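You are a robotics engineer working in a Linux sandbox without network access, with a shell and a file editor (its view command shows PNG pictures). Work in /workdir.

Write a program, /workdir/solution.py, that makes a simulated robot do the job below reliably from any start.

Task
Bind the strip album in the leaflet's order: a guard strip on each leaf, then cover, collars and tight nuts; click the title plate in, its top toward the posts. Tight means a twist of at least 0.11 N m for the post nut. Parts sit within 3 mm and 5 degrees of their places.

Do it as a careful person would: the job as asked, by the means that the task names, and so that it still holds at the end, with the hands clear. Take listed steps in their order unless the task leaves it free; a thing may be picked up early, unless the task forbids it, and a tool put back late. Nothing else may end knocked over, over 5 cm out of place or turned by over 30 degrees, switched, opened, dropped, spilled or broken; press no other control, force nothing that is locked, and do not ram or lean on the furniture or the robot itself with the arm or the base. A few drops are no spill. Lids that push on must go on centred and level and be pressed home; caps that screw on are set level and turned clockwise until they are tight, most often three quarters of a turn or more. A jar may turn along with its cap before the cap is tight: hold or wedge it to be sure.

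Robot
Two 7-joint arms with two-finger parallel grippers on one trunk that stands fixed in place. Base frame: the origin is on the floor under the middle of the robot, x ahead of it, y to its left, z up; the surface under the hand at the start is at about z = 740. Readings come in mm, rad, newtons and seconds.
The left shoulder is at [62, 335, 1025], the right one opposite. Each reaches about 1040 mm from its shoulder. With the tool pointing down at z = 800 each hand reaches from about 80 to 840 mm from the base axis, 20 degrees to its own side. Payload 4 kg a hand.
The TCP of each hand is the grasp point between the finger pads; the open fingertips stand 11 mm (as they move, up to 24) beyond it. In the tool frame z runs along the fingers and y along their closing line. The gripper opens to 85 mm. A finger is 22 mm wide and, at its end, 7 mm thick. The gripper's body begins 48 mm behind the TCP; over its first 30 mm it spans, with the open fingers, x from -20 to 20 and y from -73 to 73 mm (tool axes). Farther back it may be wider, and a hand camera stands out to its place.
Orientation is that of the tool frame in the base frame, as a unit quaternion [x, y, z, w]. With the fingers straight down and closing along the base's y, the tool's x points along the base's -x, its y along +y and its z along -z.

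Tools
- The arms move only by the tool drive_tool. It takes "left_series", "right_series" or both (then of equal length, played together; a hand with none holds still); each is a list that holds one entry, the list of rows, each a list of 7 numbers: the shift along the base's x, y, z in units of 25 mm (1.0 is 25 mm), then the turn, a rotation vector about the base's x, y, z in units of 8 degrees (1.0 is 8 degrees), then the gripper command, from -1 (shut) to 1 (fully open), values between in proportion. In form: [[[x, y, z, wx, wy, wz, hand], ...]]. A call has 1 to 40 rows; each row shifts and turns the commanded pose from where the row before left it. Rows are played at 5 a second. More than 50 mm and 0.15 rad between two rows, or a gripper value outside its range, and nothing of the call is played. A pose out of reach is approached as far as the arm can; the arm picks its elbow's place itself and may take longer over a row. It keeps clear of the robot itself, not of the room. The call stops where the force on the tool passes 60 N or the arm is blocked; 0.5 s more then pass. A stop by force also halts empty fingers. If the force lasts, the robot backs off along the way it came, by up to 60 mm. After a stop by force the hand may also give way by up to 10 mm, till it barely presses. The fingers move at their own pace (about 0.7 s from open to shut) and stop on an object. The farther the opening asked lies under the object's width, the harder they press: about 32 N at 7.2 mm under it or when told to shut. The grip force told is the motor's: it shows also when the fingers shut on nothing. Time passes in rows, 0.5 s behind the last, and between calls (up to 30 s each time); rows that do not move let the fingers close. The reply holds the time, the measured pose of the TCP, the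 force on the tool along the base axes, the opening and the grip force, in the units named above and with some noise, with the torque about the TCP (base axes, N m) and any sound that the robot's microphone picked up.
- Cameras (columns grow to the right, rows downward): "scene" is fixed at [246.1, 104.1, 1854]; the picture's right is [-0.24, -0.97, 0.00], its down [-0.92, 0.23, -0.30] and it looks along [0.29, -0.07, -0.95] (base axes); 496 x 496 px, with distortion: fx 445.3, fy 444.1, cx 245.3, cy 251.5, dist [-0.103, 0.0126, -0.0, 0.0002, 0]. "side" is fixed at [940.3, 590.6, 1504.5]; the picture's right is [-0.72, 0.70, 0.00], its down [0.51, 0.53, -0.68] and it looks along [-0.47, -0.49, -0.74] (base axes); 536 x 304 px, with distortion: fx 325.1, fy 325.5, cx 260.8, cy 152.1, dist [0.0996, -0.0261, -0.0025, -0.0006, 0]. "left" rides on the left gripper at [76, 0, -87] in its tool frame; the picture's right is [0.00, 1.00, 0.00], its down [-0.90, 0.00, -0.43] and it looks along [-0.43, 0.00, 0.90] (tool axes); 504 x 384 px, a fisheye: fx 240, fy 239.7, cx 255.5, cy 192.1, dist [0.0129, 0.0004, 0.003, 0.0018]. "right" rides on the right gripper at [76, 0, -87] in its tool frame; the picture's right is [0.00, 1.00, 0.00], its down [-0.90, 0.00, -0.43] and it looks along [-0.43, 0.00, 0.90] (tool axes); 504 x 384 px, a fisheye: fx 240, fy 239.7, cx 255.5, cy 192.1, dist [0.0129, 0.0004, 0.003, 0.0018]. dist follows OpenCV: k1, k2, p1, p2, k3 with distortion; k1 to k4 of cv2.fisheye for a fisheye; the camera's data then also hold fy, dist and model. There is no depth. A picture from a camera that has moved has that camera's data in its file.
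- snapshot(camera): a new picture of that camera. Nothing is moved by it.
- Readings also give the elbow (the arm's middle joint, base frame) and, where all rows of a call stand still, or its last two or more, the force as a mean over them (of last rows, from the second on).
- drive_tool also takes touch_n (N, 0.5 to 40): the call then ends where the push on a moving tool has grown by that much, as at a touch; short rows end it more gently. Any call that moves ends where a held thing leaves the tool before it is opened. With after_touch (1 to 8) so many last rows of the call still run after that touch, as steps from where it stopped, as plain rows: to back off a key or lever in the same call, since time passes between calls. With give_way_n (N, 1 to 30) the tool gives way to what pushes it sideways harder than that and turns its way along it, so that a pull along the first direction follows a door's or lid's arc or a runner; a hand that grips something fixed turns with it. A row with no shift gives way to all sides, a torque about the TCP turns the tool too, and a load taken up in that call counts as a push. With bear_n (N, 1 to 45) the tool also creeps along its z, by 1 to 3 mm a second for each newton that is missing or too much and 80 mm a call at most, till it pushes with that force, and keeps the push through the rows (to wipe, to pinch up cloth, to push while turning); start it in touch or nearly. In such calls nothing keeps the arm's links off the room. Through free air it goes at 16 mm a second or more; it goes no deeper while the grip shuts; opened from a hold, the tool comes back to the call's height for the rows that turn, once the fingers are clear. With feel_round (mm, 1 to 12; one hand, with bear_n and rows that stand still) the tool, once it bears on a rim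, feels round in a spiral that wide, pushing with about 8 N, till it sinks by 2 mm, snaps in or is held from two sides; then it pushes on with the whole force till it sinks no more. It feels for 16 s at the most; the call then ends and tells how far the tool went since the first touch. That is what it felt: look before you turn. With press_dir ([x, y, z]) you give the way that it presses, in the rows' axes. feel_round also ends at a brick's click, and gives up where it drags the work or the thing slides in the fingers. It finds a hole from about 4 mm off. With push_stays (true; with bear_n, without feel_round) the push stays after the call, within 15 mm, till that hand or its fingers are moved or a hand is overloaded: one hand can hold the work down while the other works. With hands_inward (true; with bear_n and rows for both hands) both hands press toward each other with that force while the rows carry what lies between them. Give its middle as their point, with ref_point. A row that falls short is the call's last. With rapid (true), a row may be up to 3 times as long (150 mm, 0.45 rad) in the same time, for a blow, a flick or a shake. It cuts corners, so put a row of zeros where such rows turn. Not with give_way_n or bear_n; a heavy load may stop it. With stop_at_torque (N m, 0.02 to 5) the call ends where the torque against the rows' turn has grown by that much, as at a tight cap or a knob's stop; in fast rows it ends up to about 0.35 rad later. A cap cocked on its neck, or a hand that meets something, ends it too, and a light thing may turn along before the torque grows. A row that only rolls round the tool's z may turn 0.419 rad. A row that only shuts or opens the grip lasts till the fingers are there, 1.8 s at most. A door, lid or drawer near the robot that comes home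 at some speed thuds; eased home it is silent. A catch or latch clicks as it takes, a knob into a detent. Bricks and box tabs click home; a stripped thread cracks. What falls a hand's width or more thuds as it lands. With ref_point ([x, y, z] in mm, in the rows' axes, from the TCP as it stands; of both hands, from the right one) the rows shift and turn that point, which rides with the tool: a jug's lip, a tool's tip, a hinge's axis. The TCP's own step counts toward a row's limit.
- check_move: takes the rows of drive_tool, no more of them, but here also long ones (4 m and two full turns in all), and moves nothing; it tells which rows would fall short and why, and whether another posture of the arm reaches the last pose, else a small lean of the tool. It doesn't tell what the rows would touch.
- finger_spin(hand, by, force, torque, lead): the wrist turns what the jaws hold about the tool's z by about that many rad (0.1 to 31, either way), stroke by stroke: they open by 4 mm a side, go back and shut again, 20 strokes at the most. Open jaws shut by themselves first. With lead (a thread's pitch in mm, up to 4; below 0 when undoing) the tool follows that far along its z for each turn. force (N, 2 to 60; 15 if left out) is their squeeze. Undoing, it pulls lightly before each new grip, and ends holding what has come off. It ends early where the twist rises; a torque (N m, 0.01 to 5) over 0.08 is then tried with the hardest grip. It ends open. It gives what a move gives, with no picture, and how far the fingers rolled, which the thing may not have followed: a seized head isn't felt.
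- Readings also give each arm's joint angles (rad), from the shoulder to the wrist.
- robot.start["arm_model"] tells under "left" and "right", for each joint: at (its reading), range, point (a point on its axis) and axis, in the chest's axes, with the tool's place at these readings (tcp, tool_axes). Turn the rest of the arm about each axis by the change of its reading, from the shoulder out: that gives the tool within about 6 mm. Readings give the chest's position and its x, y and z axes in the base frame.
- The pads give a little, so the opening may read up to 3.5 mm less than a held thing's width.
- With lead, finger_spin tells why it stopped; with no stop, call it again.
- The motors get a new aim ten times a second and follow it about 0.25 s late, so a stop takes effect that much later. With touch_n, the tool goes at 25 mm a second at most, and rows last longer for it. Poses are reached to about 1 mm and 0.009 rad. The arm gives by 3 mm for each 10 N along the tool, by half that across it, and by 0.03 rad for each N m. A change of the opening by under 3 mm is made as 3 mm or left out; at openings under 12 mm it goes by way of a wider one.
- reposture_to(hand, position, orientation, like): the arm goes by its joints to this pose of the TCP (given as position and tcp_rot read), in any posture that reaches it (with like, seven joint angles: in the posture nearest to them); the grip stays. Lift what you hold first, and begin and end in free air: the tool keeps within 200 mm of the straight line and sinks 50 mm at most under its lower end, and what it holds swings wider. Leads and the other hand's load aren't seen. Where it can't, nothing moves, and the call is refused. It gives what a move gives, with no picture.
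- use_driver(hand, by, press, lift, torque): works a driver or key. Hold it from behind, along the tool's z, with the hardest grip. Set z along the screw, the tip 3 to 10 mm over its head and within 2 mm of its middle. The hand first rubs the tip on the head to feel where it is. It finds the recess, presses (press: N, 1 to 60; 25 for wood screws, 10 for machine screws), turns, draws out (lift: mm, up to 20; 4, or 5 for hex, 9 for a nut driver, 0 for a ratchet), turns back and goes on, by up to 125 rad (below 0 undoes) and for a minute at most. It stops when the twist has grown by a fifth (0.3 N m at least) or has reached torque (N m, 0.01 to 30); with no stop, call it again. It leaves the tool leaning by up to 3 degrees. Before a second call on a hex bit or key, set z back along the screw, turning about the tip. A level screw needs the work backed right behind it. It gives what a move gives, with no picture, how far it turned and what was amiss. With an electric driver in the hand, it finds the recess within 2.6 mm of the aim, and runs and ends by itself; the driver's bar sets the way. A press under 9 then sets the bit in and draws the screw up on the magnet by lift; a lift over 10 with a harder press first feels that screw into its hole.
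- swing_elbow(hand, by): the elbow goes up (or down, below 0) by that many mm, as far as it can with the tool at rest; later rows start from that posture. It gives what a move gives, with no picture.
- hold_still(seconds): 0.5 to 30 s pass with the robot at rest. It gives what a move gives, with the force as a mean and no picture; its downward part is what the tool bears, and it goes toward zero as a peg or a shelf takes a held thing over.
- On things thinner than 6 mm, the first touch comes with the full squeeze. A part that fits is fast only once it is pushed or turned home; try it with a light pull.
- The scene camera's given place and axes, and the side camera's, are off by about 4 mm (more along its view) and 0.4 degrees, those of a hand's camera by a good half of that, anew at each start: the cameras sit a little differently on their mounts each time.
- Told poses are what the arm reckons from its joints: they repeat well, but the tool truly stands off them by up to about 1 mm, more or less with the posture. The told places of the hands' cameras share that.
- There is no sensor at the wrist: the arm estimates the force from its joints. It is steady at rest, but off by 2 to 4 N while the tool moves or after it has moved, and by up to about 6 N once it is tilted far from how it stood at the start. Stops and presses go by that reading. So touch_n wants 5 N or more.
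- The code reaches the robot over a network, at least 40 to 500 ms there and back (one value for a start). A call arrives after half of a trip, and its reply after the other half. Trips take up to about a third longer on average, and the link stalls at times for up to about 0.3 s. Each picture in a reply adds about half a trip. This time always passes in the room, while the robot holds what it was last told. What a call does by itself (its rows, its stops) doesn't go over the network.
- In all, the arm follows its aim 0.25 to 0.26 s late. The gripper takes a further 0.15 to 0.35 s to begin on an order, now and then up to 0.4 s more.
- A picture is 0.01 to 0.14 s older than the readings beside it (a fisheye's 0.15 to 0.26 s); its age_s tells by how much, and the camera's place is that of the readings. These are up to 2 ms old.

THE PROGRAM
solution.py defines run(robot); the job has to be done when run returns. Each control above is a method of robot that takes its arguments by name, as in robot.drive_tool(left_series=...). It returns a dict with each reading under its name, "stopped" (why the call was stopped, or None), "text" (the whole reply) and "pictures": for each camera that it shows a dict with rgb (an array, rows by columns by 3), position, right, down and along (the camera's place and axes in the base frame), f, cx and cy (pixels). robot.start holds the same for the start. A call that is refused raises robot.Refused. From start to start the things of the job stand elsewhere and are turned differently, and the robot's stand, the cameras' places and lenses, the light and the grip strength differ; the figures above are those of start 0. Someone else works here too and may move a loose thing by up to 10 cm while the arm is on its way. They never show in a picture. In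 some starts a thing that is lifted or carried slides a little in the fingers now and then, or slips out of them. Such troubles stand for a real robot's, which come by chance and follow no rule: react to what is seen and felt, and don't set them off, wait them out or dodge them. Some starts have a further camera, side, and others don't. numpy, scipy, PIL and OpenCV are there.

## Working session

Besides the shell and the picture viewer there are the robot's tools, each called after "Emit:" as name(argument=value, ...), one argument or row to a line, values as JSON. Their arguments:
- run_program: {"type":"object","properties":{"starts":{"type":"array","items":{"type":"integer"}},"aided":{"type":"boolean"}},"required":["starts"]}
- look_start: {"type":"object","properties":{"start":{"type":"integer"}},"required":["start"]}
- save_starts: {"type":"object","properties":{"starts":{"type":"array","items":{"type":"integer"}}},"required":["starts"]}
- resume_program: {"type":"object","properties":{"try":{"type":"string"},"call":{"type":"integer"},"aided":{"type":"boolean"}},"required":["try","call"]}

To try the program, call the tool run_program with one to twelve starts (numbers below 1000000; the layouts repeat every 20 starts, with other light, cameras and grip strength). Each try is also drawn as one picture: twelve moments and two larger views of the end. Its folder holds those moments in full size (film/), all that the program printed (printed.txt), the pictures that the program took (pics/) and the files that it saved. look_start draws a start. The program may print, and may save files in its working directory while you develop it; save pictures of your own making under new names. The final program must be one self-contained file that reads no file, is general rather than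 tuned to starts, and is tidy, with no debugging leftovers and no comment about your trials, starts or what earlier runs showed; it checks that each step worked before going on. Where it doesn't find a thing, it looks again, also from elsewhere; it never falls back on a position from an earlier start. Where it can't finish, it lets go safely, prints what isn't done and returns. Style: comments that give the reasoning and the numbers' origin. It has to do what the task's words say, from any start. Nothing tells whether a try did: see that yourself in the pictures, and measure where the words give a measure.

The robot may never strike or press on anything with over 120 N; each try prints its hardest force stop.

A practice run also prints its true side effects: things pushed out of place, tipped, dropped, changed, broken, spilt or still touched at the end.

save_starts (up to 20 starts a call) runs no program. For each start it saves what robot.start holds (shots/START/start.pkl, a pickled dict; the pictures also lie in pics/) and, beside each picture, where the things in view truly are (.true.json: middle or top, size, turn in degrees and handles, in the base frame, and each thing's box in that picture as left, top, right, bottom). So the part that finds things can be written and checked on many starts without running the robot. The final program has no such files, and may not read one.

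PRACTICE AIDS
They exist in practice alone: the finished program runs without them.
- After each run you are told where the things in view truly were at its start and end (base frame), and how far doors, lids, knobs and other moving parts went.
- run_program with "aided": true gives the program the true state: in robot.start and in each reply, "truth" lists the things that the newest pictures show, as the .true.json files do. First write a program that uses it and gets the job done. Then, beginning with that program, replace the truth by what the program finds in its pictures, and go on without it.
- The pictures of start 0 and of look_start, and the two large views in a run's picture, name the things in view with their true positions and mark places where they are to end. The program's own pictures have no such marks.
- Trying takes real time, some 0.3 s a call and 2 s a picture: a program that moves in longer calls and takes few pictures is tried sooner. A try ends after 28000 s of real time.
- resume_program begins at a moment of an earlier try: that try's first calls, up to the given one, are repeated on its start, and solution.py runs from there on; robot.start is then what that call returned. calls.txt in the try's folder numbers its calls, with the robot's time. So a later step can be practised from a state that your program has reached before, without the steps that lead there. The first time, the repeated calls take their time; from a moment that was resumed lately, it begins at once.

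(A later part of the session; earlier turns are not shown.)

```bash
cd /workdir && cat src/h_job.py src/z_dev.py
```

```text
# ---------------------------------------------------------------- the job

def steps():
    """The leaflet's steps, each a kind of part with the seats that it may take on the board.
    A strip lies on the 2 mm hinge of its leaf and fills it up to the leaf's 6 mm."""
    for layer, leaf in enumerate(LEAVES):
        yield leaf, [pose(0, 0, 8 + 6 * layer)]
        yield STRIP, [pose(0, 20, 10 + 6 * layer)]
    yield COVER, [pose(0, 0, 44)]
    yield PLATE, [pose(0, -9, 47)]
    for kind, z in ((COLLAR, 51), (COLLAR, 51), (NUT, 58.7), (NUT, 58.7)):
        yield kind, [pose(*post, z) for post in POSTS]


# A stroke of the wrist stays 37 degrees short of its stops. The posts have a pitch of 0.8 mm, and
# a nut runs 4.8 mm down its thread before it bears on the collar: RUN is that in strokes.
STROKE = 276.0
LEAD = 0.8 * STROKE / 360
RUN = 4.8 / LEAD


def persist(times, action, *arguments):
    """Repeats an action till it works; the last trouble is passed on."""
    for _ in range(times - 1):
        try:
            return action(*arguments)
        except Trouble as trouble:
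            print(f"Once more: {trouble}.")
            note("TROUBLE", trouble)  # DEV
    return action(*arguments)


class Job:
    """Puts the album together, step by step. seat is where the part of the present step was last put;
    if that is a nut, strokes tells how far it has been turned since."""

    def __init__(self, robot):
        self.todo, self.album, self.seat, self.strokes = list(steps()), None, None, 0
        self.bench = Bench(robot, [BOARD] + [kind for kind, _ in self.todo])

    def run(self):
        self.prepare()
        while self.todo:
            kind, seats = self.todo[0]
            taken = [seat for other, seat in self.album.parts if other is kind and kind.round]
            persist(12, self.add, kind, [seat for seat in seats if all(apart(seat, t) > 1 for t in taken)])
            self.todo.pop(0)
            if kind is PLATE:
                # The racks are empty now, so no collar or nut is hidden under a leaf any more.
                persist(3, self.bench.survey)

    # -------- the board

    def prepare(self):
        bench = self.bench
        persist(4, self.find_board)
        bench.note_racks()
        for arm in sorted(bench.arms, key=lambda arm: apart(arm.pose, self.album.pose)):
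            persist(4, self.calibrate, arm)
        for _ in range(3):
            if self.workable(self.album.pose, 4):
                break
            self.draw_board_near()

    def find_board(self):
        """From afar the board and the cover look alike; close up, the posts and the recess tell them apart."""
        bench = self.bench
        doubtful = [where for kind, where in bench.survey() if kind is COVER]
        for slab in sorted(bench.known(BOARD) + bench.known(COVER), key=lambda where: abs(where[1, 3])) + doubtful:
            view = bench.view_of(slab, TABLE + 125)
            board, cover = (measure(view, kind, at_height(slab, TABLE + kind.base)) for kind in (BOARD, COVER))
            if board.support > max(FOUND, cover.support):
                bench.lying = [(COVER if k is BOARD else k, where) for k, where in bench.lying if where is not slab]
                self.album = bench.album = Album(levelled(board.pose, TABLE))
                bench.wanted[BOARD] = 0
                return
        raise Trouble("the back board is not to be seen")

    def calibrate(self, arm):
        """A camera sits up to 6 mm off its told place, and a hole allows 1.3. Views of the board from
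        all sides give both the camera's mount and the board's pose: first by the outline alone, which
        cannot be mistaken from far off, then with the posts."""
        album, views = self.album, []
        for above in sorted((album.pose @ pose(0, 0, 125, yaw) for yaw in range(0, 360, 90)), key=arm.winding):
            if arm.strain(above) < 150:
                self.bench.travel(arm, above, gap=85)
                views.append(arm.look())
        guess = levelled(measure(views[-1], BOARD, album.pose).pose, TABLE)
        rough = fit(views, board_outline, guess, [5, 5, 0.3, 0, 0, 5], (16, 12, 8, 5), [4, 4, 3, 0, 0, 0.3])
        for view in views:
            view.pose = view.pose @ rough.fix
        fine = max((fit(views, board_edges, where, [5, 5, 0.3, 0, 0, 5], (6, 5, 4, 3, 2, 1.5), [2, 2, 3, 0.3, 0.3, 0.3])
                    for where in (rough.pose, rough.pose @ FLIP)), key=lambda found: found.support)
        note("calibrate", arm.name, fmt(fine.pose), round(fine.support, 2), six(rough.fix @ fine.fix))  # DEV
        if fine.support < 0.5:
            album.pose = levelled((self.bench.look_around(BOARD, album.pose) + [album.pose])[0], TABLE)
            raise Trouble(f"the {arm.name} camera does not show the board clearly")
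        arm.mount, album.pose = arm.mount @ rough.fix @ fine.fix, levelled(fine.pose, TABLE)
        note("mount", arm.name, arm.mount.tolist())  # DEV

    def workable(self, board, spare):
        """Whether both arms reach over the board's middle, and at least one over each post."""
        def margins(x, y):
            return [arm.margin(levelled(board @ pose(x, y), CLEAR)) for arm in self.bench.arms]

        return min(margins(0, 0) + margins(0, 20) + [max(margins(*post)) for post in POSTS]) > spare

    def draw_board_near(self):
        """Shifts the board by as little as it takes to have it within reach. Meanwhile it is a loose part."""
        bench = self.bench
        bench.album = None
        bench.lying.insert(0, (BOARD, self.album.pose))
        try:
            arm = bench.pick(BOARD, bench.arms, self.album.pose)
            bench.set_down(arm, lambda spot: self.workable(spot, 7))
        except Trouble as trouble:
            print(f"Shifting the board: {trouble}.")
            bench.recover()
        self.album.pose = levelled((bench.known(BOARD) + [self.album.pose])[0], TABLE)
        bench.forget(BOARD, self.album.pose)
        bench.album = self.album
        self.find_album()

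    def find_album(self):
        """Looks for the album with an empty hand, where it was and then around there."""
        def guesses():
            yield last_seen
            for layer in self.bench.look_around(kind, last_seen):
                layer = min((layer, layer @ FLIP), key=lambda t: abs(wrap(yaw_of(t) - yaw_of(last_seen))))
                yield levelled(layer @ inv(seat), TABLE)

        (kind, seat), last_seen = self.album.top(), self.album.pose
        for self.album.pose in guesses():
            if self.album.track(self.bench.view_of(self.album.pose, TABLE + 125)):
                return
        self.album.pose = last_seen
        raise Trouble("the album is not to be seen")

    # -------- one step

    def add(self, kind, seats):
        bench = self.bench
        note("==", kind.name, 0)  # DEV
        # A part that left the fingers early may be in place all the same. A plate is always laid anew.
        if bench.recover() or self.seat is None or kind is PLATE or not self.in_place(kind):
            self.seat = None
            self.put_on(self.bring(kind, seats))
            if not self.in_place(kind):
                raise Trouble(f"the {kind.name} is not in its place")
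        if kind is PLATE:
            self.click()
        bench.forget(kind, self.album.pose @ self.seat)
        if kind is NUT:
            self.tighten()
        bench.wanted[kind] -= 1
        self.album.parts.append((kind, self.seat))
        self.seat, bench.attempts = None, []

    def hand_at(self, arm, seat, height):
        """The hand's pose that has its load over a seat, at a height above the table."""
        return at_height(self.album.pose @ seat, TABLE + height) @ inv(arm.held)

    def bring(self, kind, seats):
        """Fetches a part, chooses its seat, and measures it and the album in one picture. Gives the arm."""
        def margin(arm, seat):
            return arm.margin(levelled(album.pose @ seat, CLEAR))

        def drawback(side):
            out_of_bounds = max(0.0, -arm.margin(side)) + apart(side, bench.in_front(side))
            return np.linalg.norm(side[:3, 3] - arm.shoulder) + 4 * bench.overhang(side) + 50 * out_of_bounds

        bench, album = self.bench, self.album
        takers = [arm for arm in bench.arms if any(margin(arm, seat) > 0 for seat in seats)]
        arm = bench.fetch(kind, takers, album.pose @ seats[0])
        seat = max(seats, key=lambda seat: margin(arm, seat))
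        if kind.round:
            # Closing along the spine keeps the fingers off the title plate.
            seat = min((seat @ pose(yaw=yaw) for yaw in (90, -90)), key=lambda s: arm.strain(album.pose @ s))
        # The load waits over the table beside its seat, so that the camera sees the posts past it.
        above = self.hand_at(arm, seat, POST_TOP + 12)
        if kind.long:
            sides = [pose(*(y - seat[1, 3]) * album.pose[:3, 1]) @ above for y in (-85, 105)]
            bench.travel(arm, min(sides, key=drawback))
        else:
            bench.travel(arm, above @ pose(30))
        if not album.track(arm.look_at_load(), by_posts=kind is not PLATE):
            bench.set_down(arm)
            self.find_album()
            raise Trouble("the album was not where it had been")
        self.seat, self.strokes = seat, 0
        return arm

    def put_on(self, arm):
        kind, seat = arm.load, self.seat
        if kind is NUT:
            seat = seat @ pose(yaw=STROKE / 2 - arm.winding(self.album.pose @ seat))
        hand_at = partial(self.hand_at, arm, seat)
        entry = self.album.height() if kind is PLATE else POST_TOP
        arm.go(hand_at(POST_TOP + 12), hand_at(entry + 5), step=20)
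        view = arm.look_at_load()
        if kind is PLATE:
            self.album.track(view, by_posts=False)
        arm.go(hand_at(entry + 2.5))
        if kind is PLATE:
            self.lay_in(arm, hand_at(seat[2, 3]))
        elif kind is NUT:
            self.start_nut(arm)
        else:
            self.enter(arm, hand_at)
            self.slide_down(arm, hand_at(seat[2, 3]))
        self.bench.release(arm)

    def enter(self, arm, hand_at):
        """Lowers a part over the posts' tips, where a hole has 1.3 mm of play. A part caught at one end
        swings between the pads before the wrist feels anything, so the entry is checked by eye."""
        arm.push(hand_at(60), step=2)
        for radius in (1.2, 1.8, None):
            arm.look_at_load()
            part = arm.pose @ arm.held
            note("  entered", round(part[2, 3] + 50 * abs(part[2, 0]) - TABLE, 1))  # DEV
            if part[2, 3] + 50 * abs(part[2, 0]) < TABLE + 63:
                return
            if radius is None or tilt_of(part) > 3:
                raise Trouble(f"the {arm.load.name} caught on a post")
            arm.push(hand_at(POST_TOP + 1))
            arm.wriggle(POST_TOP + 1 - 60, radius)

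    def slide_down(self, arm, home):
        """Works a part past the shoulder below the posts' threads, where the play is 0.7 mm. The
        fingertips stay 1.5 mm above the stack; a part that they reach under slides down the rest."""
        end = max(home[2, 3], TABLE + self.album.height() + 1.5 + reach(arm.gap))
        for radius in (0.8, 1.1, 1.4, 1.7, 2.0):
            arm.wriggle(5, radius)
            if arm.feel(at_height(arm.aim, end), step=3) < 2.2:
                return
            arm.ease()
        raise Trouble(f"the {arm.load.name} sticks on the posts")

    def lay_in(self, arm, home):
        """The plate sinks into its recess till the catches stop it, and the hand then stays up to 2.4 mm
        above home; on the rim it stays 3.9 mm or more."""
        for radius in (0.8, 1.3, 1.8, None):
            if arm.feel(pose(z=-9) @ home, force=6, step=1) < 9 + 3.2:
                return
            if radius:
                arm.wriggle(5, radius)
                arm.ease()
        raise Trouble("the title plate stays on the rim of its recess")

    def start_nut(self, arm):
        """Sets a nut on its post and gives it one stroke about its own axis, under a push of 4 N."""
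        arm.feel(pose(z=-14) @ arm.aim, force=6, step=1)
        arm.wriggle(3, 0.7)
        nut = arm.aim @ arm.held
        arm.push(*(nut @ pose(yaw=-yaw) @ inv(arm.held) for yaw in np.linspace(0, STROKE, 13)[1:]))
        arm.push(pose(z=2.4) @ arm.aim)
        self.strokes = 1

    def in_place(self, kind):
        """Whether one of three looks shows a part on its seat, or a nut not yet run down on its post."""
        allowed = 10 if kind is NUT and self.strokes < RUN else 3
        views = (self.bench.view_of(self.album.pose @ self.seat @ pose(0, y)) for y in (0, -50, 50))
        return any(self.lies_flat(view, kind) if kind.long else self.rise(view, kind) < allowed for view in views)

    def lies_flat(self, view, kind):
        """Leaves that follow each other are 100 degrees of hue apart, so the hue tells the new one from the one below."""
        if kind in LEAVES and abs(wrap(tint(view, self.album.pose @ self.seat)[1] - HUES[kind])) > 50:
            return False
        return self.album.track(view, (kind, self.seat))

    def rise(self, view, kind):
        """How far a small part stands above its seat. That shows as parallax against the album, since its
        post or its recess keeps it from moving sideways."""
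        view.blockers = [(self.album.pose @ self.seat, np.add(kind.size, (0, 0, 5)))]
        if not self.album.track(view, by_posts=kind is not PLATE):
            self.find_album()
            return np.inf
        view.blockers, home = [], self.album.pose @ self.seat
        found = match(view, kind, (home @ pose(z=z) for z in (0, 3, 6)), [0.3, 0.3, 4, 0, 0, 0 if kind.round else 1])
        note("  rise", kind.name, six(inv(home) @ found.pose), round(found.support, 2))  # DEV
        return found.pose[2, 3] - home[2, 3] if found.support > 0.5 and apart(found.pose, home) < 2.5 else np.inf

    def click(self):
        """Presses the plate with shut fingertips. Its catches take at 22 N; the arm yields 1 mm for each 1.2 N.
        A plate that bears nearly twice that force at its full depth is in, even if the click went unheard."""
        plate = self.album.pose @ self.seat
        top = plate @ pose(z=PLATE.height + reach(0))
        arm = self.bench.nearest_arm(top)
        if self.bench.title_lead(arm, plate) < -0.17:
            raise Trouble("the title is upside down")
        top, arm.heard = max((top, top @ FLIP), key=lambda t: t[:3, 1] @ arm.pose[:3, 1]), ""
        for force in (30, 40):
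            self.bench.travel(arm, pose(z=7) @ top, gap=0)
            proud = arm.feel(pose(z=-force) @ top, force=force, step=1.3) - force
            note("  click", arm.heard)  # DEV
            if "snap" in arm.heard or "click" in arm.heard:
                return
        if abs(proud) > 1.5:
            raise Trouble("the title plate did not click")

    def tighten(self):
        """A nut is tight when it has had its whole run and then stands up to a quarter stroke with the hardest
        grip. Either the pads slip on it, at 0.13 N m or more, or the album turns along, at about 0.2 N m."""
        for _ in range(20):
            before = yaw_of(self.album.pose)
            sunk, down = self.screw(), self.in_place(NUT)
            if sunk > 2.6 or wrap(before - yaw_of(self.album.pose)) > 8:
                if not down:
                    raise Trouble("the nut is not down on its collar")
                return
        raise Trouble("the nut does not get tight")

    def screw(self):
        """Turns a nut in strokes of the wrist to a quarter stroke past its run, or by one more quarter. The first
        strokes are light and let it centre itself in the hand. Tells how far the pads sank in the last quarter."""
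        def hand():
            return home @ pose(z=max(0.0, RUN - self.strokes) * LEAD)

        nut = self.album.pose @ self.seat
        arm = self.bench.nearest_arm(nut)
        home = pose(*apply(nut, (1.5 + reach(NUT.width)) * UP), arm.easy_yaw(nut) + STROKE / 2)
        self.bench.travel(arm, hand() @ pose(z=15), gap=30)
        if arm.feel(hand()) > 3:
            raise Trouble("the fingers do not pass the nut")
        while self.strokes < RUN - 2:
            self.light_stroke(arm, hand())
        while True:
            sunk = self.hard_stroke(arm, hand())
            if self.strokes > RUN + 0.25:
                return sunk

    def light_stroke(self, arm, hand):
        arm.go(hand)
        arm.jaws(NUT.width - 3.5)
        arm.push(hand @ pose(z=-3), hand @ pose(0, 0, -3, -STROKE), hand @ pose(0, 0, -LEAD, -STROKE))
        arm.jaws(30)
        self.strokes += 1

    def hard_stroke(self, arm, hand):
        """Turns a nut with the hardest grip while bearing on it with 10 N, which holds the album against the
        table. Pads that slip round the nut slip down it too: the hand then sinks 3 to 4 mm in a quarter
        of the stroke, against 0.15 with the thread, and has to grip anew."""
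        arm.go(hand)
        arm.jaws(0)
        if abs(arm.gap - NUT.width) > 4:
            arm.jaws(30)
            raise Trouble("the fingers did not close on the nut")
        arm.push(hand @ pose(z=-7))
        for quarter in range(1, 5):
            level = arm.pose[2, 3]
            arm.push(hand @ pose(0, 0, -7, -STROKE * quarter / 4))
            self.strokes, sunk = self.strokes + 0.25, level - arm.pose[2, 3]
            note("  quarter", quarter - 1, round(sunk, 1), six(inv(arm.aim) @ arm.pose), R.last[arm.name + "_force"], R.last[arm.name + "_ft_torque"][2], R.last[arm.name + "_gripper_force"], arm.heard[-30:], self.strokes)  # DEV
            if sunk > 1.5 or self.strokes > RUN + 0.25:
                break
        arm.ease()
        arm.jaws(30)
        return sunk

    def leave(self):
        """Sets down what is still held, if need be right below the hand, and takes the hands away."""
        def clear(arm):
            if arm.load:
                self.bench.lower(arm, at_height(arm.aim, TABLE + reach(arm.gap)))
            self.bench.park(arm)

        for action in (self.bench.recover, *(partial(clear, arm) for arm in self.bench.arms)):
            try:
                persist(3, action)
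            except Trouble as trouble:
                print(f"While clearing away: {trouble}.")


def run(robot):
    job = Job(robot)
    try:
        job.run()
        print("The album is bound, the title plate is clicked in and both nuts are tight.")
    except (Trouble, robot.Refused, ValueError, cv2.error) as trouble:
        print(f"Stopped: {trouble}. Not done: {', '.join(kind.name for kind, _ in job.todo)}.")
    job.leave()


import pickle as _pk, glob as _gl, os as _os
from PIL import Image as _Im
REPLAY=None; LAST=1e9
def _load(run):
    d=_gl.glob(f'/workdir/runs/{run}*')[0]; f=open(d+'/log.pkl','rb'); L=[]
    while True:
        try: L.append(_pk.load(f))
        except Exception: break
    return L
def _full(rep):
    rep=dict(rep); rep['pictures']={c:dict(p,rgb=cv2.imdecode(p['png'],1)) for c,p in rep['pictures'].items()}; return rep
class _Rec:
    def __init__(s, r):
        s._r=r; s.old=_load(REPLAY[0])[:REPLAY[1]+1] if REPLAY else []
        s.start=_full(s.old[0][2]) if s.old else r.start
        s.Refused=r.Refused; s.n=0; s.clock=0; s.f=open('log.pkl','wb'); s._put('start',{},s.start)
    def _put(s,name,kw,rep):
        d={k:v for k,v in rep.items() if k!='pictures'}
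        d['pictures']={c:dict({k:v for k,v in p.items() if k!='rgb'},png=cv2.imencode('.png',np.asarray(p['rgb'],np.uint8))[1]) for c,p in (rep.get('pictures') or {}).items()}
        _pk.dump((name,kw,d),s.f); s.f.flush()
    def __getattr__(s,name):
        def g(**kw):
            if s.n+1<len(s.old):
                assert s.old[s.n+1][0]==name,(s.n+1,name,s.old[s.n+1][0]); rep=_full(s.old[s.n+1][2])
            elif s.n>=LAST: raise _End
            else: rep=getattr(s._r,name)(**kw)
            if s.n+2==len(s.old): hook()
            s.n+=1; s._put(name,kw,rep); s.last=rep; s.clock=rep.get('clock',s.clock); return rep
        return g
def note(*a):
    with open('dev.txt','a') as f: print(R.n,'%.0fs'%R.clock,*a,file=f)
def fmt(T): return '[%.1f %.1f %.1f y%.1f t%.1f]'%(*T[:3,3],yaw_of(T),tilt_of(T))
def six(T): return '['+' '.join('%.1f'%x for x in untwist(T))+']'
def extra(t): return ' | '.join(l for l in t.split('\n') if not l.startswith(('left','right','chest','clock')))

class _End(Exception): pass
def hook(): pass
def after(job): pass
def experiment(job): job.run(); print('DONE'); note('DONE'); after(job)
def run(robot):
    global R,job
    R=_Rec(robot); job=Job(R)
    try: experiment(job)
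    except _End: return
    except (Trouble, robot.Refused) as trouble:
        print(f"Stopped: {trouble}. Not done: {', '.join(kind.name for kind, _ in job.todo)}."); note('STOPPED',trouble)
    job.leave()
```

Emit:
run_program(
  starts=[223,224,225,226,227,228,229,230,232,233,234,251],
)

```text
start 223: the program ran to its end; ended at 1279 s after 610 calls; force stops 0; side effects: none; picture: runs/040_start223/film.png
truly, at the start (base frame, mm): album back board middle [475.0, -8.0, 773.0], turned -88.0 degrees; yellow album leaf middle [520.0, -202.0, 753.0], turned -93.0 degrees; guard strip middle [276.0, 359.0, 752.0], turned -96.0 degrees; blue album leaf middle [342.0, 158.0, 753.0], turned -86.0 degrees; guard strip middle [321.0, 355.0, 752.0], turned -96.0 degrees; red album leaf middle [433.0, -198.0, 753.0], turned -93.0 degrees; guard strip middle [366.0, 351.0, 752.0], turned -96.0 degrees; green album leaf middle [516.0, 171.0, 753.0], turned -86.0 degrees; guard strip middle [411.0, 346.0, 752.0], turned -96.0 degrees; orange album leaf middle [346.0, -194.0, 753.0], turned -93.0 degrees; guard strip middle [456.0, 342.0, 752.0], turned -96.0 degrees; purple album leaf middle [429.0, 165.0, 753.0], turned -86.0 degrees; guard strip middle [500.0, 338.0, 752.0], turned -96.0 degrees; album cover middle [613.0, -330.0, 753.0], turned -90.0 degrees; post collar middle [286.0, -179.0, 743.0], turned -173.0 degrees; post collar middle [263.0, -303.0, 743.0], turned -43.0 degrees
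truly, at the end (base frame, mm): album back board middle [480.0, -29.0, 773.0], turned -91.0 degrees; yellow album leaf middle [480.0, -30.0, 751.0], turned -91.0 degrees; guard strip middle [501.0, -29.0, 782.0], turned 89.0 degrees; blue album leaf middle [481.0, -29.0, 757.0], turned -91.0 degrees; guard strip middle [500.0, -29.0, 776.0], turned 89.0 degrees; red album leaf middle [481.0, -29.0, 763.0], turned -91.0 degrees; guard strip middle [501.0, -29.0, 770.0], turned 89.0 degrees; green album leaf middle [481.0, -28.0, 769.0], turned -91.0 degrees; guard strip middle [500.0, -29.0, 758.0], turned 89.0 degrees; orange album leaf middle [480.0, -28.0, 775.0], turned -91.0 degrees; guard strip middle [500.0, -29.0, 764.0], turned 89.0 degrees; purple album leaf middle [481.0, -29.0, 781.0], turned -91.0 degrees; guard strip middle [500.0, -30.0, 752.0], turned 89.0 degrees; album cover middle [481.0, -29.0, 788.0], turned -91.0 degrees; post collar middle [500.0, -79.0, 794.0], turned 120.0 degrees; post collar middle [501.0, 20.0, 794.0], turned -61.0 degrees
DONE

start 224: the program ran to its end; ended at 1111 s after 546 calls; force stops 0; side effects: none; picture: runs/040_start224/film.png
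truly, at the start (base frame, mm): album back board middle [534.0, 25.0, 773.0], turned -105.0 degrees; yellow album leaf middle [513.0, -155.0, 753.0], turned -98.0 degrees; guard strip middle [370.0, 399.0, 752.0], turned -90.0 degrees; blue album leaf middle [393.0, 205.0, 753.0], turned -87.0 degrees; guard strip middle [415.0, 399.0, 752.0], turned -90.0 degrees; red album leaf middle [427.0, -142.0, 753.0], turned -98.0 degrees; guard strip middle [460.0, 399.0, 752.0], turned -90.0 degrees; green album leaf middle [567.0, 214.0, 753.0], turned -87.0 degrees; guard strip middle [505.0, 399.0, 752.0], turned -90.0 degrees; orange album leaf middle [341.0, -129.0, 753.0], turned -98.0 degrees; guard strip middle [550.0, 399.0, 752.0], turned -90.0 degrees; purple album leaf middle [480.0, 209.0, 753.0], turned -87.0 degrees; guard strip middle [595.0, 400.0, 752.0], turned -90.0 degrees; album cover middle [642.0, -377.0, 753.0], turned -114.0 degrees; post collar middle [624.0, 33.0, 743.0], turned 175.0 degrees; post collar middle [374.0, 47.0, 743.0], turned 146.0 degrees
truly, at the end (base frame, mm): album back board middle [533.0, 25.0, 773.0], turned -107.0 degrees; yellow album leaf middle [533.0, 25.0, 751.0], turned -107.0 degrees; guard strip middle [552.0, 20.0, 758.0], turned -107.0 degrees; blue album leaf middle [533.0, 26.0, 757.0], turned -107.0 degrees; guard strip middle [552.0, 20.0, 752.0], turned -107.0 degrees; red album leaf middle [533.0, 26.0, 763.0], turned -107.0 degrees; guard strip middle [552.0, 20.0, 764.0], turned -107.0 degrees; green album leaf middle [533.0, 26.0, 769.0], turned -107.0 degrees; guard strip middle [553.0, 20.0, 776.0], turned -107.0 degrees; orange album leaf middle [533.0, 26.0, 775.0], turned -107.0 degrees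; guard strip middle [553.0, 20.0, 782.0], turned -107.0 degrees; purple album leaf middle [533.0, 26.0, 781.0], turned -107.0 degrees; guard strip middle [552.0, 20.0, 770.0], turned -107.0 degrees; album cover middle [533.0, 26.0, 788.0], turned -107.0 degrees; post collar middle [538.0, -28.0, 794.0], turned -171.0 degrees; post collar middle [567.0, 67.0, 794.0], turned -162.0 degrees
DONE

start 225: the program ran to its end; ended at 1299 s after 558 calls; force stops 0; side effects: none; picture: runs/040_start225/film.png
truly, at the start (base frame, mm): album back board middle [440.0, 29.0, 773.0], turned -92.0 degrees; yellow album leaf middle [460.0, -138.0, 753.0], turned -85.0 degrees; guard strip middle [404.0, 427.0, 752.0], turned -99.0 degrees; blue album leaf middle [301.0, 219.0, 753.0], turned -94.0 degrees; guard strip middle [448.0, 420.0, 752.0], turned -99.0 degrees; red album leaf middle [374.0, -144.0, 753.0], turned -85.0 degrees; guard strip middle [492.0, 413.0, 752.0], turned -99.0 degrees; green album leaf middle [475.0, 208.0, 753.0], turned -94.0 degrees; guard strip middle [537.0, 405.0, 752.0], turned -99.0 degrees; orange album leaf middle [287.0, -151.0, 753.0], turned -85.0 degrees; guard strip middle [581.0, 398.0, 752.0], turned -99.0 degrees; purple album leaf middle [388.0, 214.0, 753.0], turned -94.0 degrees; guard strip middle [626.0, 390.0, 752.0], turned -99.0 degrees; album cover middle [527.0, -376.0, 753.0], turned -104.0 degrees; post collar middle [500.0, 143.0, 743.0], turned 128.0 degrees; post collar middle [379.0, 13.0, 743.0], turned -112.0 degrees
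truly, at the end (base frame, mm): album back board middle [438.0, 27.0, 773.0], turned -95.0 degrees; yellow album leaf middle [438.0, 26.0, 751.0], turned -95.0 degrees; guard strip middle [458.0, 25.0, 752.0], turned 85.0 degrees; blue album leaf middle [438.0, 27.0, 757.0], turned -95.0 degrees; guard strip middle [458.0, 25.0, 758.0], turned 85.0 degrees; red album leaf middle [439.0, 27.0, 763.0], turned -95.0 degrees; guard strip middle [458.0, 25.0, 764.0], turned 85.0 degrees; green album leaf middle [438.0, 26.0, 769.0], turned -95.0 degrees; guard strip middle [458.0, 24.0, 770.0], turned 85.0 degrees; orange album leaf middle [438.0, 26.0, 775.0], turned -95.0 degrees; guard strip middle [459.0, 24.0, 782.0], turned 85.0 degrees; purple album leaf middle [439.0, 26.0, 781.0], turned -95.0 degrees; guard strip middle [458.0, 24.0, 776.0], turned 85.0 degrees; album cover middle [439.0, 26.0, 788.0], turned -95.0 degrees; post collar middle [463.0, 74.0, 794.0], turned -157.0 degrees; post collar middle [454.0, -25.0, 794.0], turned 72.0 degrees
Once more: the album was not where it had been.
DONE

start 226: the program ran to its end; ended at 1172 s after 582 calls; force stops 0; side effects: none; picture: runs/040_start226/film.png
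truly, at the start (base frame, mm): album back board middle [603.0, 26.0, 773.0], turned 77.0 degrees; yellow album leaf middle [645.0, -158.0, 753.0], turned -89.0 degrees; guard strip middle [509.0, 419.0, 752.0], turned -100.0 degrees; blue album leaf middle [501.0, 201.0, 753.0], turned -91.0 degrees; guard strip middle [553.0, 412.0, 752.0], turned -100.0 degrees; red album leaf middle [558.0, -160.0, 753.0], turned -89.0 degrees; guard strip middle [598.0, 404.0, 752.0], turned -100.0 degrees; green album leaf middle [675.0, 198.0, 753.0], turned -91.0 degrees; guard strip middle [642.0, 396.0, 752.0], turned -100.0 degrees; orange album leaf middle [471.0, -161.0, 753.0], turned -89.0 degrees; guard strip middle [686.0, 389.0, 752.0], turned -100.0 degrees; purple album leaf middle [588.0, 200.0, 753.0], turned -91.0 degrees; guard strip middle [731.0, 381.0, 752.0], turned -100.0 degrees; album cover middle [743.0, -349.0, 753.0], turned -117.0 degrees; post collar middle [585.0, -261.0, 743.0], turned -155.0 degrees; post collar middle [435.0, 202.0, 743.0], turned -135.0 degrees
truly, at the end (base frame, mm): album back board middle [597.0, 19.0, 773.0], turned 74.0 degrees; yellow album leaf middle [597.0, 19.0, 751.0], turned 74.0 degrees; guard strip middle [578.0, 24.0, 752.0], turned -106.0 degrees; blue album leaf middle [597.0, 19.0, 757.0], turned 74.0 degrees; guard strip middle [578.0, 24.0, 764.0], turned -106.0 degrees; red album leaf middle [597.0, 19.0, 763.0], turned 74.0 degrees; guard strip middle [578.0, 24.0, 758.0], turned -106.0 degrees; green album leaf middle [597.0, 19.0, 769.0], turned 74.0 degrees; guard strip middle [578.0, 24.0, 770.0], turned -106.0 degrees; orange album leaf middle [597.0, 19.0, 775.0], turned 74.0 degrees;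 guard strip middle [579.0, 24.0, 776.0], turned -106.0 degrees; purple album leaf middle [597.0, 19.0, 781.0], turned 74.0 degrees; guard strip middle [578.0, 25.0, 782.0], turned -106.0 degrees; album cover middle [597.0, 19.0, 788.0], turned 74.0 degrees; post collar middle [593.0, 72.0, 794.0], turned -110.0 degrees; title plate middle [606.0, 17.0, 792.0], turned 73.0 degrees
DONE

start 227: the program ran to its end; ended at 1105 s after 545 calls; force stops 0; side effects: none; picture: runs/040_start227/film.png
truly, at the start (base frame, mm): album back board middle [488.0, 12.0, 773.0], turned -86.0 degrees; yellow album leaf middle [571.0, -163.0, 753.0], turned -85.0 degrees; guard strip middle [404.0, 367.0, 752.0], turned -76.0 degrees; blue album leaf middle [336.0, 187.0, 753.0], turned -82.0 degrees; guard strip middle [448.0, 378.0, 752.0], turned -76.0 degrees; red album leaf middle [484.0, -170.0, 753.0], turned -85.0 degrees; guard strip middle [492.0, 388.0, 752.0], turned -76.0 degrees; green album leaf middle [508.0, 211.0, 753.0], turned -82.0 degrees; guard strip middle [536.0, 399.0, 752.0], turned -76.0 degrees; orange album leaf middle [398.0, -178.0, 753.0], turned -85.0 degrees; guard strip middle [579.0, 410.0, 752.0], turned -76.0 degrees; purple album leaf middle [422.0, 199.0, 753.0], turned -82.0 degrees; guard strip middle [623.0, 420.0, 752.0], turned -76.0 degrees; album cover middle [566.0, -357.0, 753.0], turned -62.0 degrees; post collar middle [568.0, 78.0, 743.0], turned -11.0 degrees; post collar middle [398.0, 25.0, 743.0], turned 30.0 degrees
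truly, at the end (base frame, mm): album back board middle [482.0, 31.0, 773.0], turned -117.0 degrees; yellow album leaf middle [482.0, 30.0, 751.0], turned -117.0 degrees; guard strip middle [500.0, 22.0, 758.0], turned -117.0 degrees; blue album leaf middle [482.0, 31.0, 757.0], turned -117.0 degrees; guard strip middle [500.0, 22.0, 764.0], turned -117.0 degrees; red album leaf middle [482.0, 31.0, 763.0], turned -117.0 degrees; guard strip middle [500.0, 21.0, 752.0], turned -117.0 degrees; green album leaf middle [482.0, 31.0, 769.0], turned -117.0 degrees; guard strip middle [500.0, 22.0, 770.0], turned -117.0 degrees; orange album leaf middle [482.0, 31.0, 775.0], turned -117.0 degrees; guard strip middle [500.0, 22.0, 776.0], turned -117.0 degrees; purple album leaf middle [482.0, 31.0, 781.0], turned -116.0 degrees; guard strip middle [500.0, 22.0, 782.0], turned -116.0 degrees; album cover middle [482.0, 31.0, 788.0], turned -117.0 degrees; post collar middle [478.0, -23.0, 794.0], turned -1.0 degrees; post collar middle [522.0, 66.0, 794.0], turned 56.0 degrees
DONE

start 228: the program ran to its end; ended at 1158 s after 541 calls; force stops 0; side effects: none; picture: runs/040_start228/film.png
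truly, at the start (base frame, mm): album back board middle [566.0, 11.0, 773.0], turned -19.0 degrees; yellow album leaf middle [600.0, -134.0, 753.0], turned -79.0 degrees; guard strip middle [421.0, 395.0, 752.0], turned -82.0 degrees; blue album leaf middle [495.0, 198.0, 753.0], turned -93.0 degrees; guard strip middle [466.0, 401.0, 752.0], turned -82.0 degrees; red album leaf middle [514.0, -151.0, 753.0], turned -79.0 degrees; guard strip middle [510.0, 407.0, 752.0], turned -82.0 degrees; green album leaf middle [669.0, 190.0, 753.0], turned -93.0 degrees; guard strip middle [555.0, 414.0, 752.0], turned -82.0 degrees; orange album leaf middle [429.0, -168.0, 753.0], turned -79.0 degrees; guard strip middle [600.0, 420.0, 752.0], turned -82.0 degrees; purple album leaf middle [582.0, 194.0, 753.0], turned -93.0 degrees; guard strip middle [644.0, 426.0, 752.0], turned -82.0 degrees; album cover middle [772.0, -294.0, 753.0], turned -99.0 degrees; post collar middle [582.0, 100.0, 743.0], turned 121.0 degrees; post collar middle [415.0, 4.0, 743.0], turned -52.0 degrees
truly, at the end (base frame, mm): album back board middle [560.0, 14.0, 773.0], turned -19.0 degrees; yellow album leaf middle [561.0, 13.0, 751.0], turned -19.0 degrees; guard strip middle [566.0, 32.0, 764.0], turned -19.0 degrees; blue album leaf middle [560.0, 14.0, 757.0], turned -19.0 degrees; guard strip middle [566.0, 33.0, 758.0], turned -19.0 degrees; red album leaf middle [560.0, 14.0, 763.0], turned -19.0 degrees; guard strip middle [567.0, 32.0, 770.0], turned -19.0 degrees; green album leaf middle [560.0, 14.0, 769.0], turned -19.0 degrees; guard strip middle [567.0, 32.0, 752.0], turned -19.0 degrees; orange album leaf middle [561.0, 14.0, 775.0], turned -19.0 degrees; guard strip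 middle [567.0, 33.0, 776.0], turned -19.0 degrees; purple album leaf middle [560.0, 14.0, 781.0], turned -19.0 degrees; guard strip middle [567.0, 33.0, 782.0], turned -19.0 degrees; album cover middle [560.0, 14.0, 788.0], turned -19.0 degrees; post collar middle [614.0, 16.0, 794.0], turned 80.0 degrees; post collar middle [520.0, 49.0, 794.0], turned -120.0 degrees
DONE

start 229: the program ran to its end; ended at 1228 s after 545 calls; force stops 0; side effects: none; picture: runs/040_start229/film.png
truly, at the start (base frame, mm): album back board middle [466.0, 61.0, 773.0], turned -94.0 degrees; yellow album leaf middle [566.0, -108.0, 753.0], turned -86.0 degrees; guard strip middle [323.0, 468.0, 752.0], turned -90.0 degrees; blue album leaf middle [417.0, 263.0, 753.0], turned -93.0 degrees; guard strip middle [368.0, 468.0, 752.0], turned -90.0 degrees; red album leaf middle [479.0, -114.0, 753.0], turned -86.0 degrees; guard strip middle [413.0, 468.0, 752.0], turned -90.0 degrees; green album leaf middle [591.0, 255.0, 753.0], turned -93.0 degrees; guard strip middle [458.0, 469.0, 752.0], turned -90.0 degrees; orange album leaf middle [393.0, -120.0, 753.0], turned -86.0 degrees; guard strip middle [503.0, 469.0, 752.0], turned -90.0 degrees; purple album leaf middle [504.0, 259.0, 753.0], turned -93.0 degrees; guard strip middle [548.0, 469.0, 752.0], turned -90.0 degrees; album cover middle [546.0, -299.0, 753.0], turned -104.0 degrees; post collar middle [325.0, 153.0, 743.0], turned 120.0 degrees; post collar middle [355.0, 34.0, 743.0], turned 171.0 degrees
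truly, at the end (base frame, mm): album back board middle [475.0, 66.0, 773.0], turned -109.0 degrees; yellow album leaf middle [475.0, 66.0, 751.0], turned -109.0 degrees; guard strip middle [494.0, 60.0, 782.0], turned -109.0 degrees; blue album leaf middle [476.0, 67.0, 757.0], turned -109.0 degrees; guard strip middle [494.0, 60.0, 752.0], turned -109.0 degrees; red album leaf middle [475.0, 66.0, 763.0], turned -109.0 degrees; guard strip middle [494.0, 59.0, 758.0], turned -109.0 degrees; green album leaf middle [476.0, 66.0, 769.0], turned -109.0 degrees; guard strip middle [494.0, 59.0, 764.0], turned -109.0 degrees; orange album leaf middle [475.0, 66.0, 775.0], turned -109.0 degrees; guard strip middle [494.0, 60.0, 776.0], turned -109.0 degrees; purple album leaf middle [475.0, 67.0, 781.0], turned -109.0 degrees; guard strip middle [495.0, 60.0, 770.0], turned -109.0 degrees; album cover middle [476.0, 67.0, 788.0], turned -109.0 degrees; post collar middle [510.0, 107.0, 794.0], turned 131.0 degrees; post collar middle [478.0, 13.0, 794.0], turned -169.0 degrees
DONE

start 230: the program ran to its end; ended at 1321 s after 610 calls; force stops 0; side effects: none; picture: runs/040_start230/film.png
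truly, at the start (base frame, mm): album back board middle [455.0, 30.0, 773.0], turned -90.0 degrees; yellow album leaf middle [506.0, -139.0, 753.0], turned -81.0 degrees; guard strip middle [251.0, 413.0, 752.0], turned -89.0 degrees; blue album leaf middle [290.0, 225.0, 753.0], turned -99.0 degrees; guard strip middle [296.0, 414.0, 752.0], turned -89.0 degrees; red album leaf middle [420.0, -152.0, 753.0], turned -81.0 degrees; guard strip middle [341.0, 415.0, 752.0], turned -89.0 degrees; green album leaf middle [462.0, 197.0, 753.0], turned -99.0 degrees; guard strip middle [386.0, 416.0, 752.0], turned -89.0 degrees; orange album leaf middle [334.0, -165.0, 753.0], turned -81.0 degrees; guard strip middle [431.0, 417.0, 752.0], turned -89.0 degrees; purple album leaf middle [376.0, 211.0, 753.0], turned -99.0 degrees; guard strip middle [476.0, 418.0, 752.0], turned -89.0 degrees; album cover middle [470.0, -350.0, 753.0], turned -107.0 degrees; post collar middle [307.0, -12.0, 743.0], turned -109.0 degrees; post collar middle [263.0, -176.0, 743.0], turned 111.0 degrees
truly, at the end (base frame, mm): album back board middle [452.0, 31.0, 773.0], turned -93.0 degrees; yellow album leaf middle [452.0, 30.0, 751.0], turned -93.0 degrees; guard strip middle [472.0, 30.0, 782.0], turned -93.0 degrees; blue album leaf middle [452.0, 30.0, 757.0], turned -93.0 degrees; guard strip middle [472.0, 30.0, 764.0], turned -93.0 degrees; red album leaf middle [452.0, 31.0, 763.0], turned -93.0 degrees; guard strip middle [472.0, 30.0, 776.0], turned -93.0 degrees; green album leaf middle [452.0, 30.0, 769.0], turned -93.0 degrees; guard strip middle [471.0, 29.0, 758.0], turned -93.0 degrees; orange album leaf middle [452.0, 31.0, 775.0], turned -93.0 degrees; guard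 strip middle [471.0, 29.0, 752.0], turned -93.0 degrees; purple album leaf middle [452.0, 31.0, 781.0], turned -93.0 degrees; guard strip middle [471.0, 29.0, 770.0], turned -93.0 degrees; album cover middle [452.0, 30.0, 788.0], turned -93.0 degrees; post collar middle [469.0, -20.0, 794.0], turned -155.0 degrees; post collar middle [475.0, 79.0, 794.0], turned 68.0 degrees
Once more: something is in the way of the title plate.
Once more: the title plate stays on the rim of its recess.
DONE

start 232: the program ran to its end; ended at 1231 s after 588 calls; force stops 0; side effects: none; picture: runs/040_start232/film.png
truly, at the start (base frame, mm): album back board middle [697.0, -25.0, 773.0], turned -72.0 degrees; yellow album leaf middle [690.0, -203.0, 753.0], turned -86.0 degrees; guard strip middle [554.0, 379.0, 752.0], turned -104.0 degrees; blue album leaf middle [543.0, 165.0, 753.0], turned -90.0 degrees; guard strip middle [598.0, 368.0, 752.0], turned -104.0 degrees; red album leaf middle [603.0, -209.0, 753.0], turned -86.0 degrees; guard strip middle [641.0, 357.0, 752.0], turned -104.0 degrees; green album leaf middle [717.0, 165.0, 753.0], turned -90.0 degrees; guard strip middle [685.0, 346.0, 752.0], turned -104.0 degrees; orange album leaf middle [516.0, -214.0, 753.0], turned -86.0 degrees; guard strip middle [729.0, 335.0, 752.0], turned -104.0 degrees; purple album leaf middle [630.0, 165.0, 753.0], turned -90.0 degrees; guard strip middle [772.0, 325.0, 752.0], turned -104.0 degrees; album cover middle [788.0, -379.0, 753.0], turned -81.0 degrees; post collar middle [783.0, 164.0, 743.0], turned -177.0 degrees; post collar middle [467.0, 61.0, 743.0], turned -139.0 degrees
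truly, at the end (base frame, mm): album back board middle [669.0, -27.0, 773.0], turned -77.0 degrees; yellow album leaf middle [669.0, -27.0, 751.0], turned -77.0 degrees; guard strip middle [688.0, -23.0, 764.0], turned 102.0 degrees; blue album leaf middle [669.0, -27.0, 757.0], turned -77.0 degrees; guard strip middle [688.0, -23.0, 752.0], turned 103.0 degrees; red album leaf middle [670.0, -27.0, 763.0], turned -78.0 degrees; guard strip middle [688.0, -22.0, 758.0], turned 103.0 degrees; green album leaf middle [670.0, -27.0, 769.0], turned -77.0 degrees; guard strip middle [689.0, -23.0, 770.0], turned 103.0 degrees; orange album leaf middle [670.0, -27.0, 775.0], turned -77.0 degrees; guard strip middle [689.0, -23.0, 776.0], turned 102.0 degrees; purple album leaf middle [669.0, -27.0, 781.0], turned -77.0 degrees; guard strip middle [688.0, -23.0, 782.0], turned 103.0 degrees; album cover middle [668.0, -27.0, 788.0], turned -77.0 degrees; post collar middle [699.0, -71.0, 794.0], turned 164.0 degrees; post collar middle [677.0, 26.0, 794.0], turned -101.0 degrees
DONE

start 233: the program ran to its end; ended at 2709 s after 1153 calls; force stops 0; side effects: none; picture: runs/040_start233/film.png
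truly, at the start (base frame, mm): album back board middle [589.0, 38.0, 773.0], turned -83.0 degrees; yellow album leaf middle [672.0, -163.0, 753.0], turned -93.0 degrees; guard strip middle [421.0, 377.0, 752.0], turned -90.0 degrees; blue album leaf middle [460.0, 198.0, 753.0], turned -85.0 degrees; guard strip middle [466.0, 376.0, 752.0], turned -90.0 degrees; red album leaf middle [585.0, -159.0, 753.0], turned -93.0 degrees; guard strip middle [511.0, 376.0, 752.0], turned -90.0 degrees; green album leaf middle [634.0, 213.0, 753.0], turned -85.0 degrees; guard strip middle [556.0, 376.0, 752.0], turned -90.0 degrees; orange album leaf middle [498.0, -155.0, 753.0], turned -93.0 degrees; guard strip middle [601.0, 376.0, 752.0], turned -90.0 degrees; purple album leaf middle [547.0, 205.0, 753.0], turned -85.0 degrees; guard strip middle [646.0, 376.0, 752.0], turned -90.0 degrees; album cover middle [711.0, -356.0, 753.0], turned -93.0 degrees; post collar middle [409.0, -3.0, 743.0], turned -115.0 degrees; post collar middle [428.0, -293.0, 743.0], turned -72.0 degrees
truly, at the end (base frame, mm): album back board middle [586.0, 39.0, 773.0], turned -87.0 degrees; yellow album leaf middle [586.0, 39.0, 751.0], turned -87.0 degrees; guard strip middle [606.0, 41.0, 752.0], turned -87.0 degrees; blue album leaf middle [586.0, 40.0, 757.0], turned -87.0 degrees; guard strip middle [606.0, 41.0, 770.0], turned -87.0 degrees; red album leaf middle [586.0, 39.0, 763.0], turned -87.0 degrees; guard strip middle [606.0, 40.0, 776.0], turned -87.0 degrees; green album leaf middle [586.0, 40.0, 769.0], turned -87.0 degrees; guard strip middle [606.0, 41.0, 758.0], turned -87.0 degrees; orange album leaf middle [586.0, 39.0, 775.0], turned -87.0 degrees; guard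 strip middle [606.0, 41.0, 764.0], turned -87.0 degrees; purple album leaf middle [586.0, 39.0, 781.0], turned -87.0 degrees; guard strip middle [606.0, 40.0, 782.0], turned -87.0 degrees; album cover middle [586.0, 39.0, 788.0], turned -87.0 degrees; post collar middle [604.0, 90.0, 794.0], turned -174.0 degrees; post collar middle [609.0, -10.0, 794.0], turned -71.0 degrees
Once more: the nut is not in the fingers.
Once more: the nut is not in the fingers.
Once more: no nut is to be seen within reach.
Once more: no nut is to be seen within reach.
Once more: no nut is to be seen within reach.
Once more: no nut is to be seen within reach.
Once more: no nut is to be seen within reach.
Once more: no nut is to be seen within reach.
Once more: no nut is to be seen within reach.
Once more: no nut is to be seen within reach.
Once more: no nut is to be seen within reach.
Once more: no nut is to be seen within reach.
Stopped: no nut is to be seen within reach. Not done: nut.

start 234: the program ran to its end; ended at 1170 s after 542 calls; force stops 0; side effects: none; picture: runs/040_start234/film.png
truly, at the start (base frame, mm): album back board middle [526.0, 11.0, 773.0], turned -152.0 degrees; yellow album leaf middle [567.0, -155.0, 753.0], turned -90.0 degrees; guard strip middle [424.0, 415.0, 752.0], turned -92.0 degrees; blue album leaf middle [398.0, 214.0, 753.0], turned -87.0 degrees; guard strip middle [469.0, 413.0, 752.0], turned -92.0 degrees; red album leaf middle [480.0, -155.0, 753.0], turned -90.0 degrees; guard strip middle [514.0, 411.0, 752.0], turned -92.0 degrees; green album leaf middle [572.0, 222.0, 753.0], turned -87.0 degrees; guard strip middle [559.0, 409.0, 752.0], turned -92.0 degrees; orange album leaf middle [393.0, -155.0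, 753.0], turned -90.0 degrees; guard strip middle [604.0, 407.0, 752.0], turned -92.0 degrees; purple album leaf middle [485.0, 218.0, 753.0], turned -87.0 degrees; guard strip middle [649.0, 405.0, 752.0], turned -92.0 degrees; album cover middle [487.0, -375.0, 753.0], turned -115.0 degrees; post collar middle [605.0, -267.0, 743.0], turned -36.0 degrees; post collar middle [401.0, 42.0, 743.0], turned 10.0 degrees
truly, at the end (base frame, mm): album back board middle [520.0, 11.0, 773.0], turned -154.0 degrees; yellow album leaf middle [519.0, 11.0, 751.0], turned -154.0 degrees; guard strip middle [528.0, -7.0, 770.0], turned 26.0 degrees; blue album leaf middle [519.0, 11.0, 757.0], turned -154.0 degrees; guard strip middle [528.0, -7.0, 776.0], turned 26.0 degrees; red album leaf middle [520.0, 11.0, 763.0], turned -154.0 degrees; guard strip middle [528.0, -7.0, 764.0], turned 26.0 degrees; green album leaf middle [520.0, 11.0, 769.0], turned -154.0 degrees; guard strip middle [528.0, -7.0, 758.0], turned 26.0 degrees; orange album leaf middle [520.0, 11.0, 775.0], turned -154.0 degrees; guard strip middle [528.0, -7.0, 752.0], turned 26.0 degrees; purple album leaf middle [520.0, 11.0, 781.0], turned -154.0 degrees; guard strip middle [528.0, -7.0, 782.0], turned 26.0 degrees; album cover middle [519.0, 11.0, 788.0], turned -155.0 degrees; post collar middle [573.0, 14.0, 794.0], turned 66.0 degrees; post collar middle [483.0, -29.0, 794.0], turned -27.0 degrees
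DONE

start 251: the program ran to its end; ended at 1116 s after 545 calls; force stops 0; side effects: none; picture: runs/040_start251/film.png
truly, at the start (base frame, mm): album back board middle [403.0, 18.0, 773.0], turned 92.0 degrees; yellow album leaf middle [616.0, -152.0, 753.0], turned -90.0 degrees; guard strip middle [466.0, 400.0, 752.0], turned -94.0 degrees; blue album leaf middle [440.0, 229.0, 753.0], turned -93.0 degrees; guard strip middle [511.0, 397.0, 752.0], turned -94.0 degrees; red album leaf middle [529.0, -152.0, 753.0], turned -90.0 degrees; guard strip middle [556.0, 394.0, 752.0], turned -94.0 degrees; green album leaf middle [614.0, 220.0, 753.0], turned -93.0 degrees; guard strip middle [601.0, 391.0, 752.0], turned -94.0 degrees; orange album leaf middle [442.0, -153.0, 753.0], turned -90.0 degrees; guard strip middle [646.0, 388.0, 752.0], turned -94.0 degrees; purple album leaf middle [527.0, 224.0, 753.0], turned -93.0 degrees; guard strip middle [691.0, 385.0, 752.0], turned -94.0 degrees; album cover middle [466.0, -360.0, 753.0], turned -104.0 degrees; post collar middle [537.0, 90.0, 743.0], turned 97.0 degrees; post collar middle [615.0, 80.0, 743.0], turned -99.0 degrees
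truly, at the end (base frame, mm): album back board middle [403.0, 19.0, 773.0], turned 88.0 degrees; yellow album leaf middle [403.0, 19.0, 751.0], turned 88.0 degrees; guard strip middle [383.0, 20.0, 764.0], turned -92.0 degrees; blue album leaf middle [403.0, 19.0, 757.0], turned 88.0 degrees; guard strip middle [384.0, 19.0, 776.0], turned -92.0 degrees; red album leaf middle [403.0, 19.0, 763.0], turned 88.0 degrees; guard strip middle [383.0, 19.0, 770.0], turned -92.0 degrees; green album leaf middle [403.0, 19.0, 769.0], turned 88.0 degrees; guard strip middle [383.0, 19.0, 752.0], turned -92.0 degrees; orange album leaf middle [403.0, 19.0, 775.0], turned 88.0 degrees; guard strip middle [383.0, 20.0, 758.0], turned -92.0 degrees; purple album leaf middle [403.0, 18.0, 781.0], turned 88.0 degrees; guard strip middle [383.0, 19.0, 782.0], turned -92.0 degrees; album cover middle [403.0, 18.0, 788.0], turned 88.0 degrees; post collar middle [385.0, 69.0, 794.0], turned 131.0 degrees; post collar middle [381.0, -31.0, 794.0], turned -114.0 degrees
DONE
```

```bash
cd /workdir && cp -r src src_040 && grep -H "TROUBLE\|DONE\|STOPPED" runs/040_*/dev.txt; grep -n "== nut" runs/040_start233/dev.txt | head; cat w.sh cr.py
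```

```text
runs/040_start223/dev.txt:607 1266s DONE
runs/040_start224/dev.txt:544 1099s DONE
runs/040_start225/dev.txt:308 689s TROUBLE the album was not where it had been
runs/040_start225/dev.txt:556 1288s DONE
runs/040_start226/dev.txt:580 1161s DONE
runs/040_start227/dev.txt:543 1095s DONE
runs/040_start228/dev.txt:539 1147s DONE
runs/040_start229/dev.txt:543 1217s DONE
runs/040_start230/dev.txt:349 716s TROUBLE something is in the way of the title plate
runs/040_start230/dev.txt:373 772s TROUBLE the title plate stays on the rim of its recess
runs/040_start230/dev.txt:608 1310s DONE
runs/040_start232/dev.txt:586 1221s DONE
runs/040_start233/dev.txt:402 817s TROUBLE the nut is not in the fingers
runs/040_start233/dev.txt:506 1079s TROUBLE the nut is not in the fingers
runs/040_start233/dev.txt:588 1282s TROUBLE no nut is to be seen within reach
runs/040_start233/dev.txt:649 1438s TROUBLE no nut is to be seen within reach
runs/040_start233/dev.txt:705 1576s TROUBLE no nut is to be seen within reach
runs/040_start233/dev.txt:760 1715s TROUBLE no nut is to be seen within reach
runs/040_start233/dev.txt:818 1861s TROUBLE no nut is to be seen within reach
runs/040_start233/dev.txt:877 2008s TROUBLE no nut is to be seen within reach
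runs/040_start233/dev.txt:935 2152s TROUBLE no nut is to be seen within reach
runs/040_start233/dev.txt:992 2295s TROUBLE no nut is to be seen within reach
runs/040_start233/dev.txt:1044 2427s TROUBLE no nut is to be seen within reach
runs/040_start233/dev.txt:1098 2565s TROUBLE no nut is to be seen within reach
runs/040_start233/dev.txt:1152 2704s STOPPED no nut is to be seen within reach
runs/040_start234/dev.txt:540 1159s DONE
runs/040_start251/dev.txt:543 1104s DONE
345:392 795s == nut 0
355:402 817s == nut 0
389:481 1018s == nut 0
401:506 1079s == nut 0
442:588 1282s == nut 0
466:649 1438s == nut 0
488:705 1576s == nut 0
508:760 1715s == nut 0
531:818 1861s == nut 0
556:877 2008s == nut 0
#!/bin/bash
# w.sh run a b [pattern to leave out]
awk -v a=$2 -v b=$3 '$1>=a && $1<=b' /workdir/runs/$1/dev.txt | grep -v "${4:-track\|wriggle\| == \|untwisted}" | awk '{$2=""; print}' | cut -c1-${5:-120}
import sys
from dev import *
ims=[]
for a in sys.argv[2:]:
    run,idx=a.split(':'); L=log(run); S=snaps(L)
    for i in idx.split(','):
        i=min(s for s in S if s>=int(i))
        im=lpic(L,i)['rgb']; im=cv2.resize(im,(504,384)) if im.shape[:2]!=(384,504) else im
        im=im[20:290,90:420].copy(); cv2.putText(im,run[9:]+':%d'%i,(4,14),0,0.5,(0,0,255),1); ims.append(im)
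n=int(sys.argv[1])
while len(ims)%n: ims.append(ims[0]*0)
save(np.vstack([np.hstack(ims[i:i+n]) for i in range(0,len(ims),n)]),'s')
```

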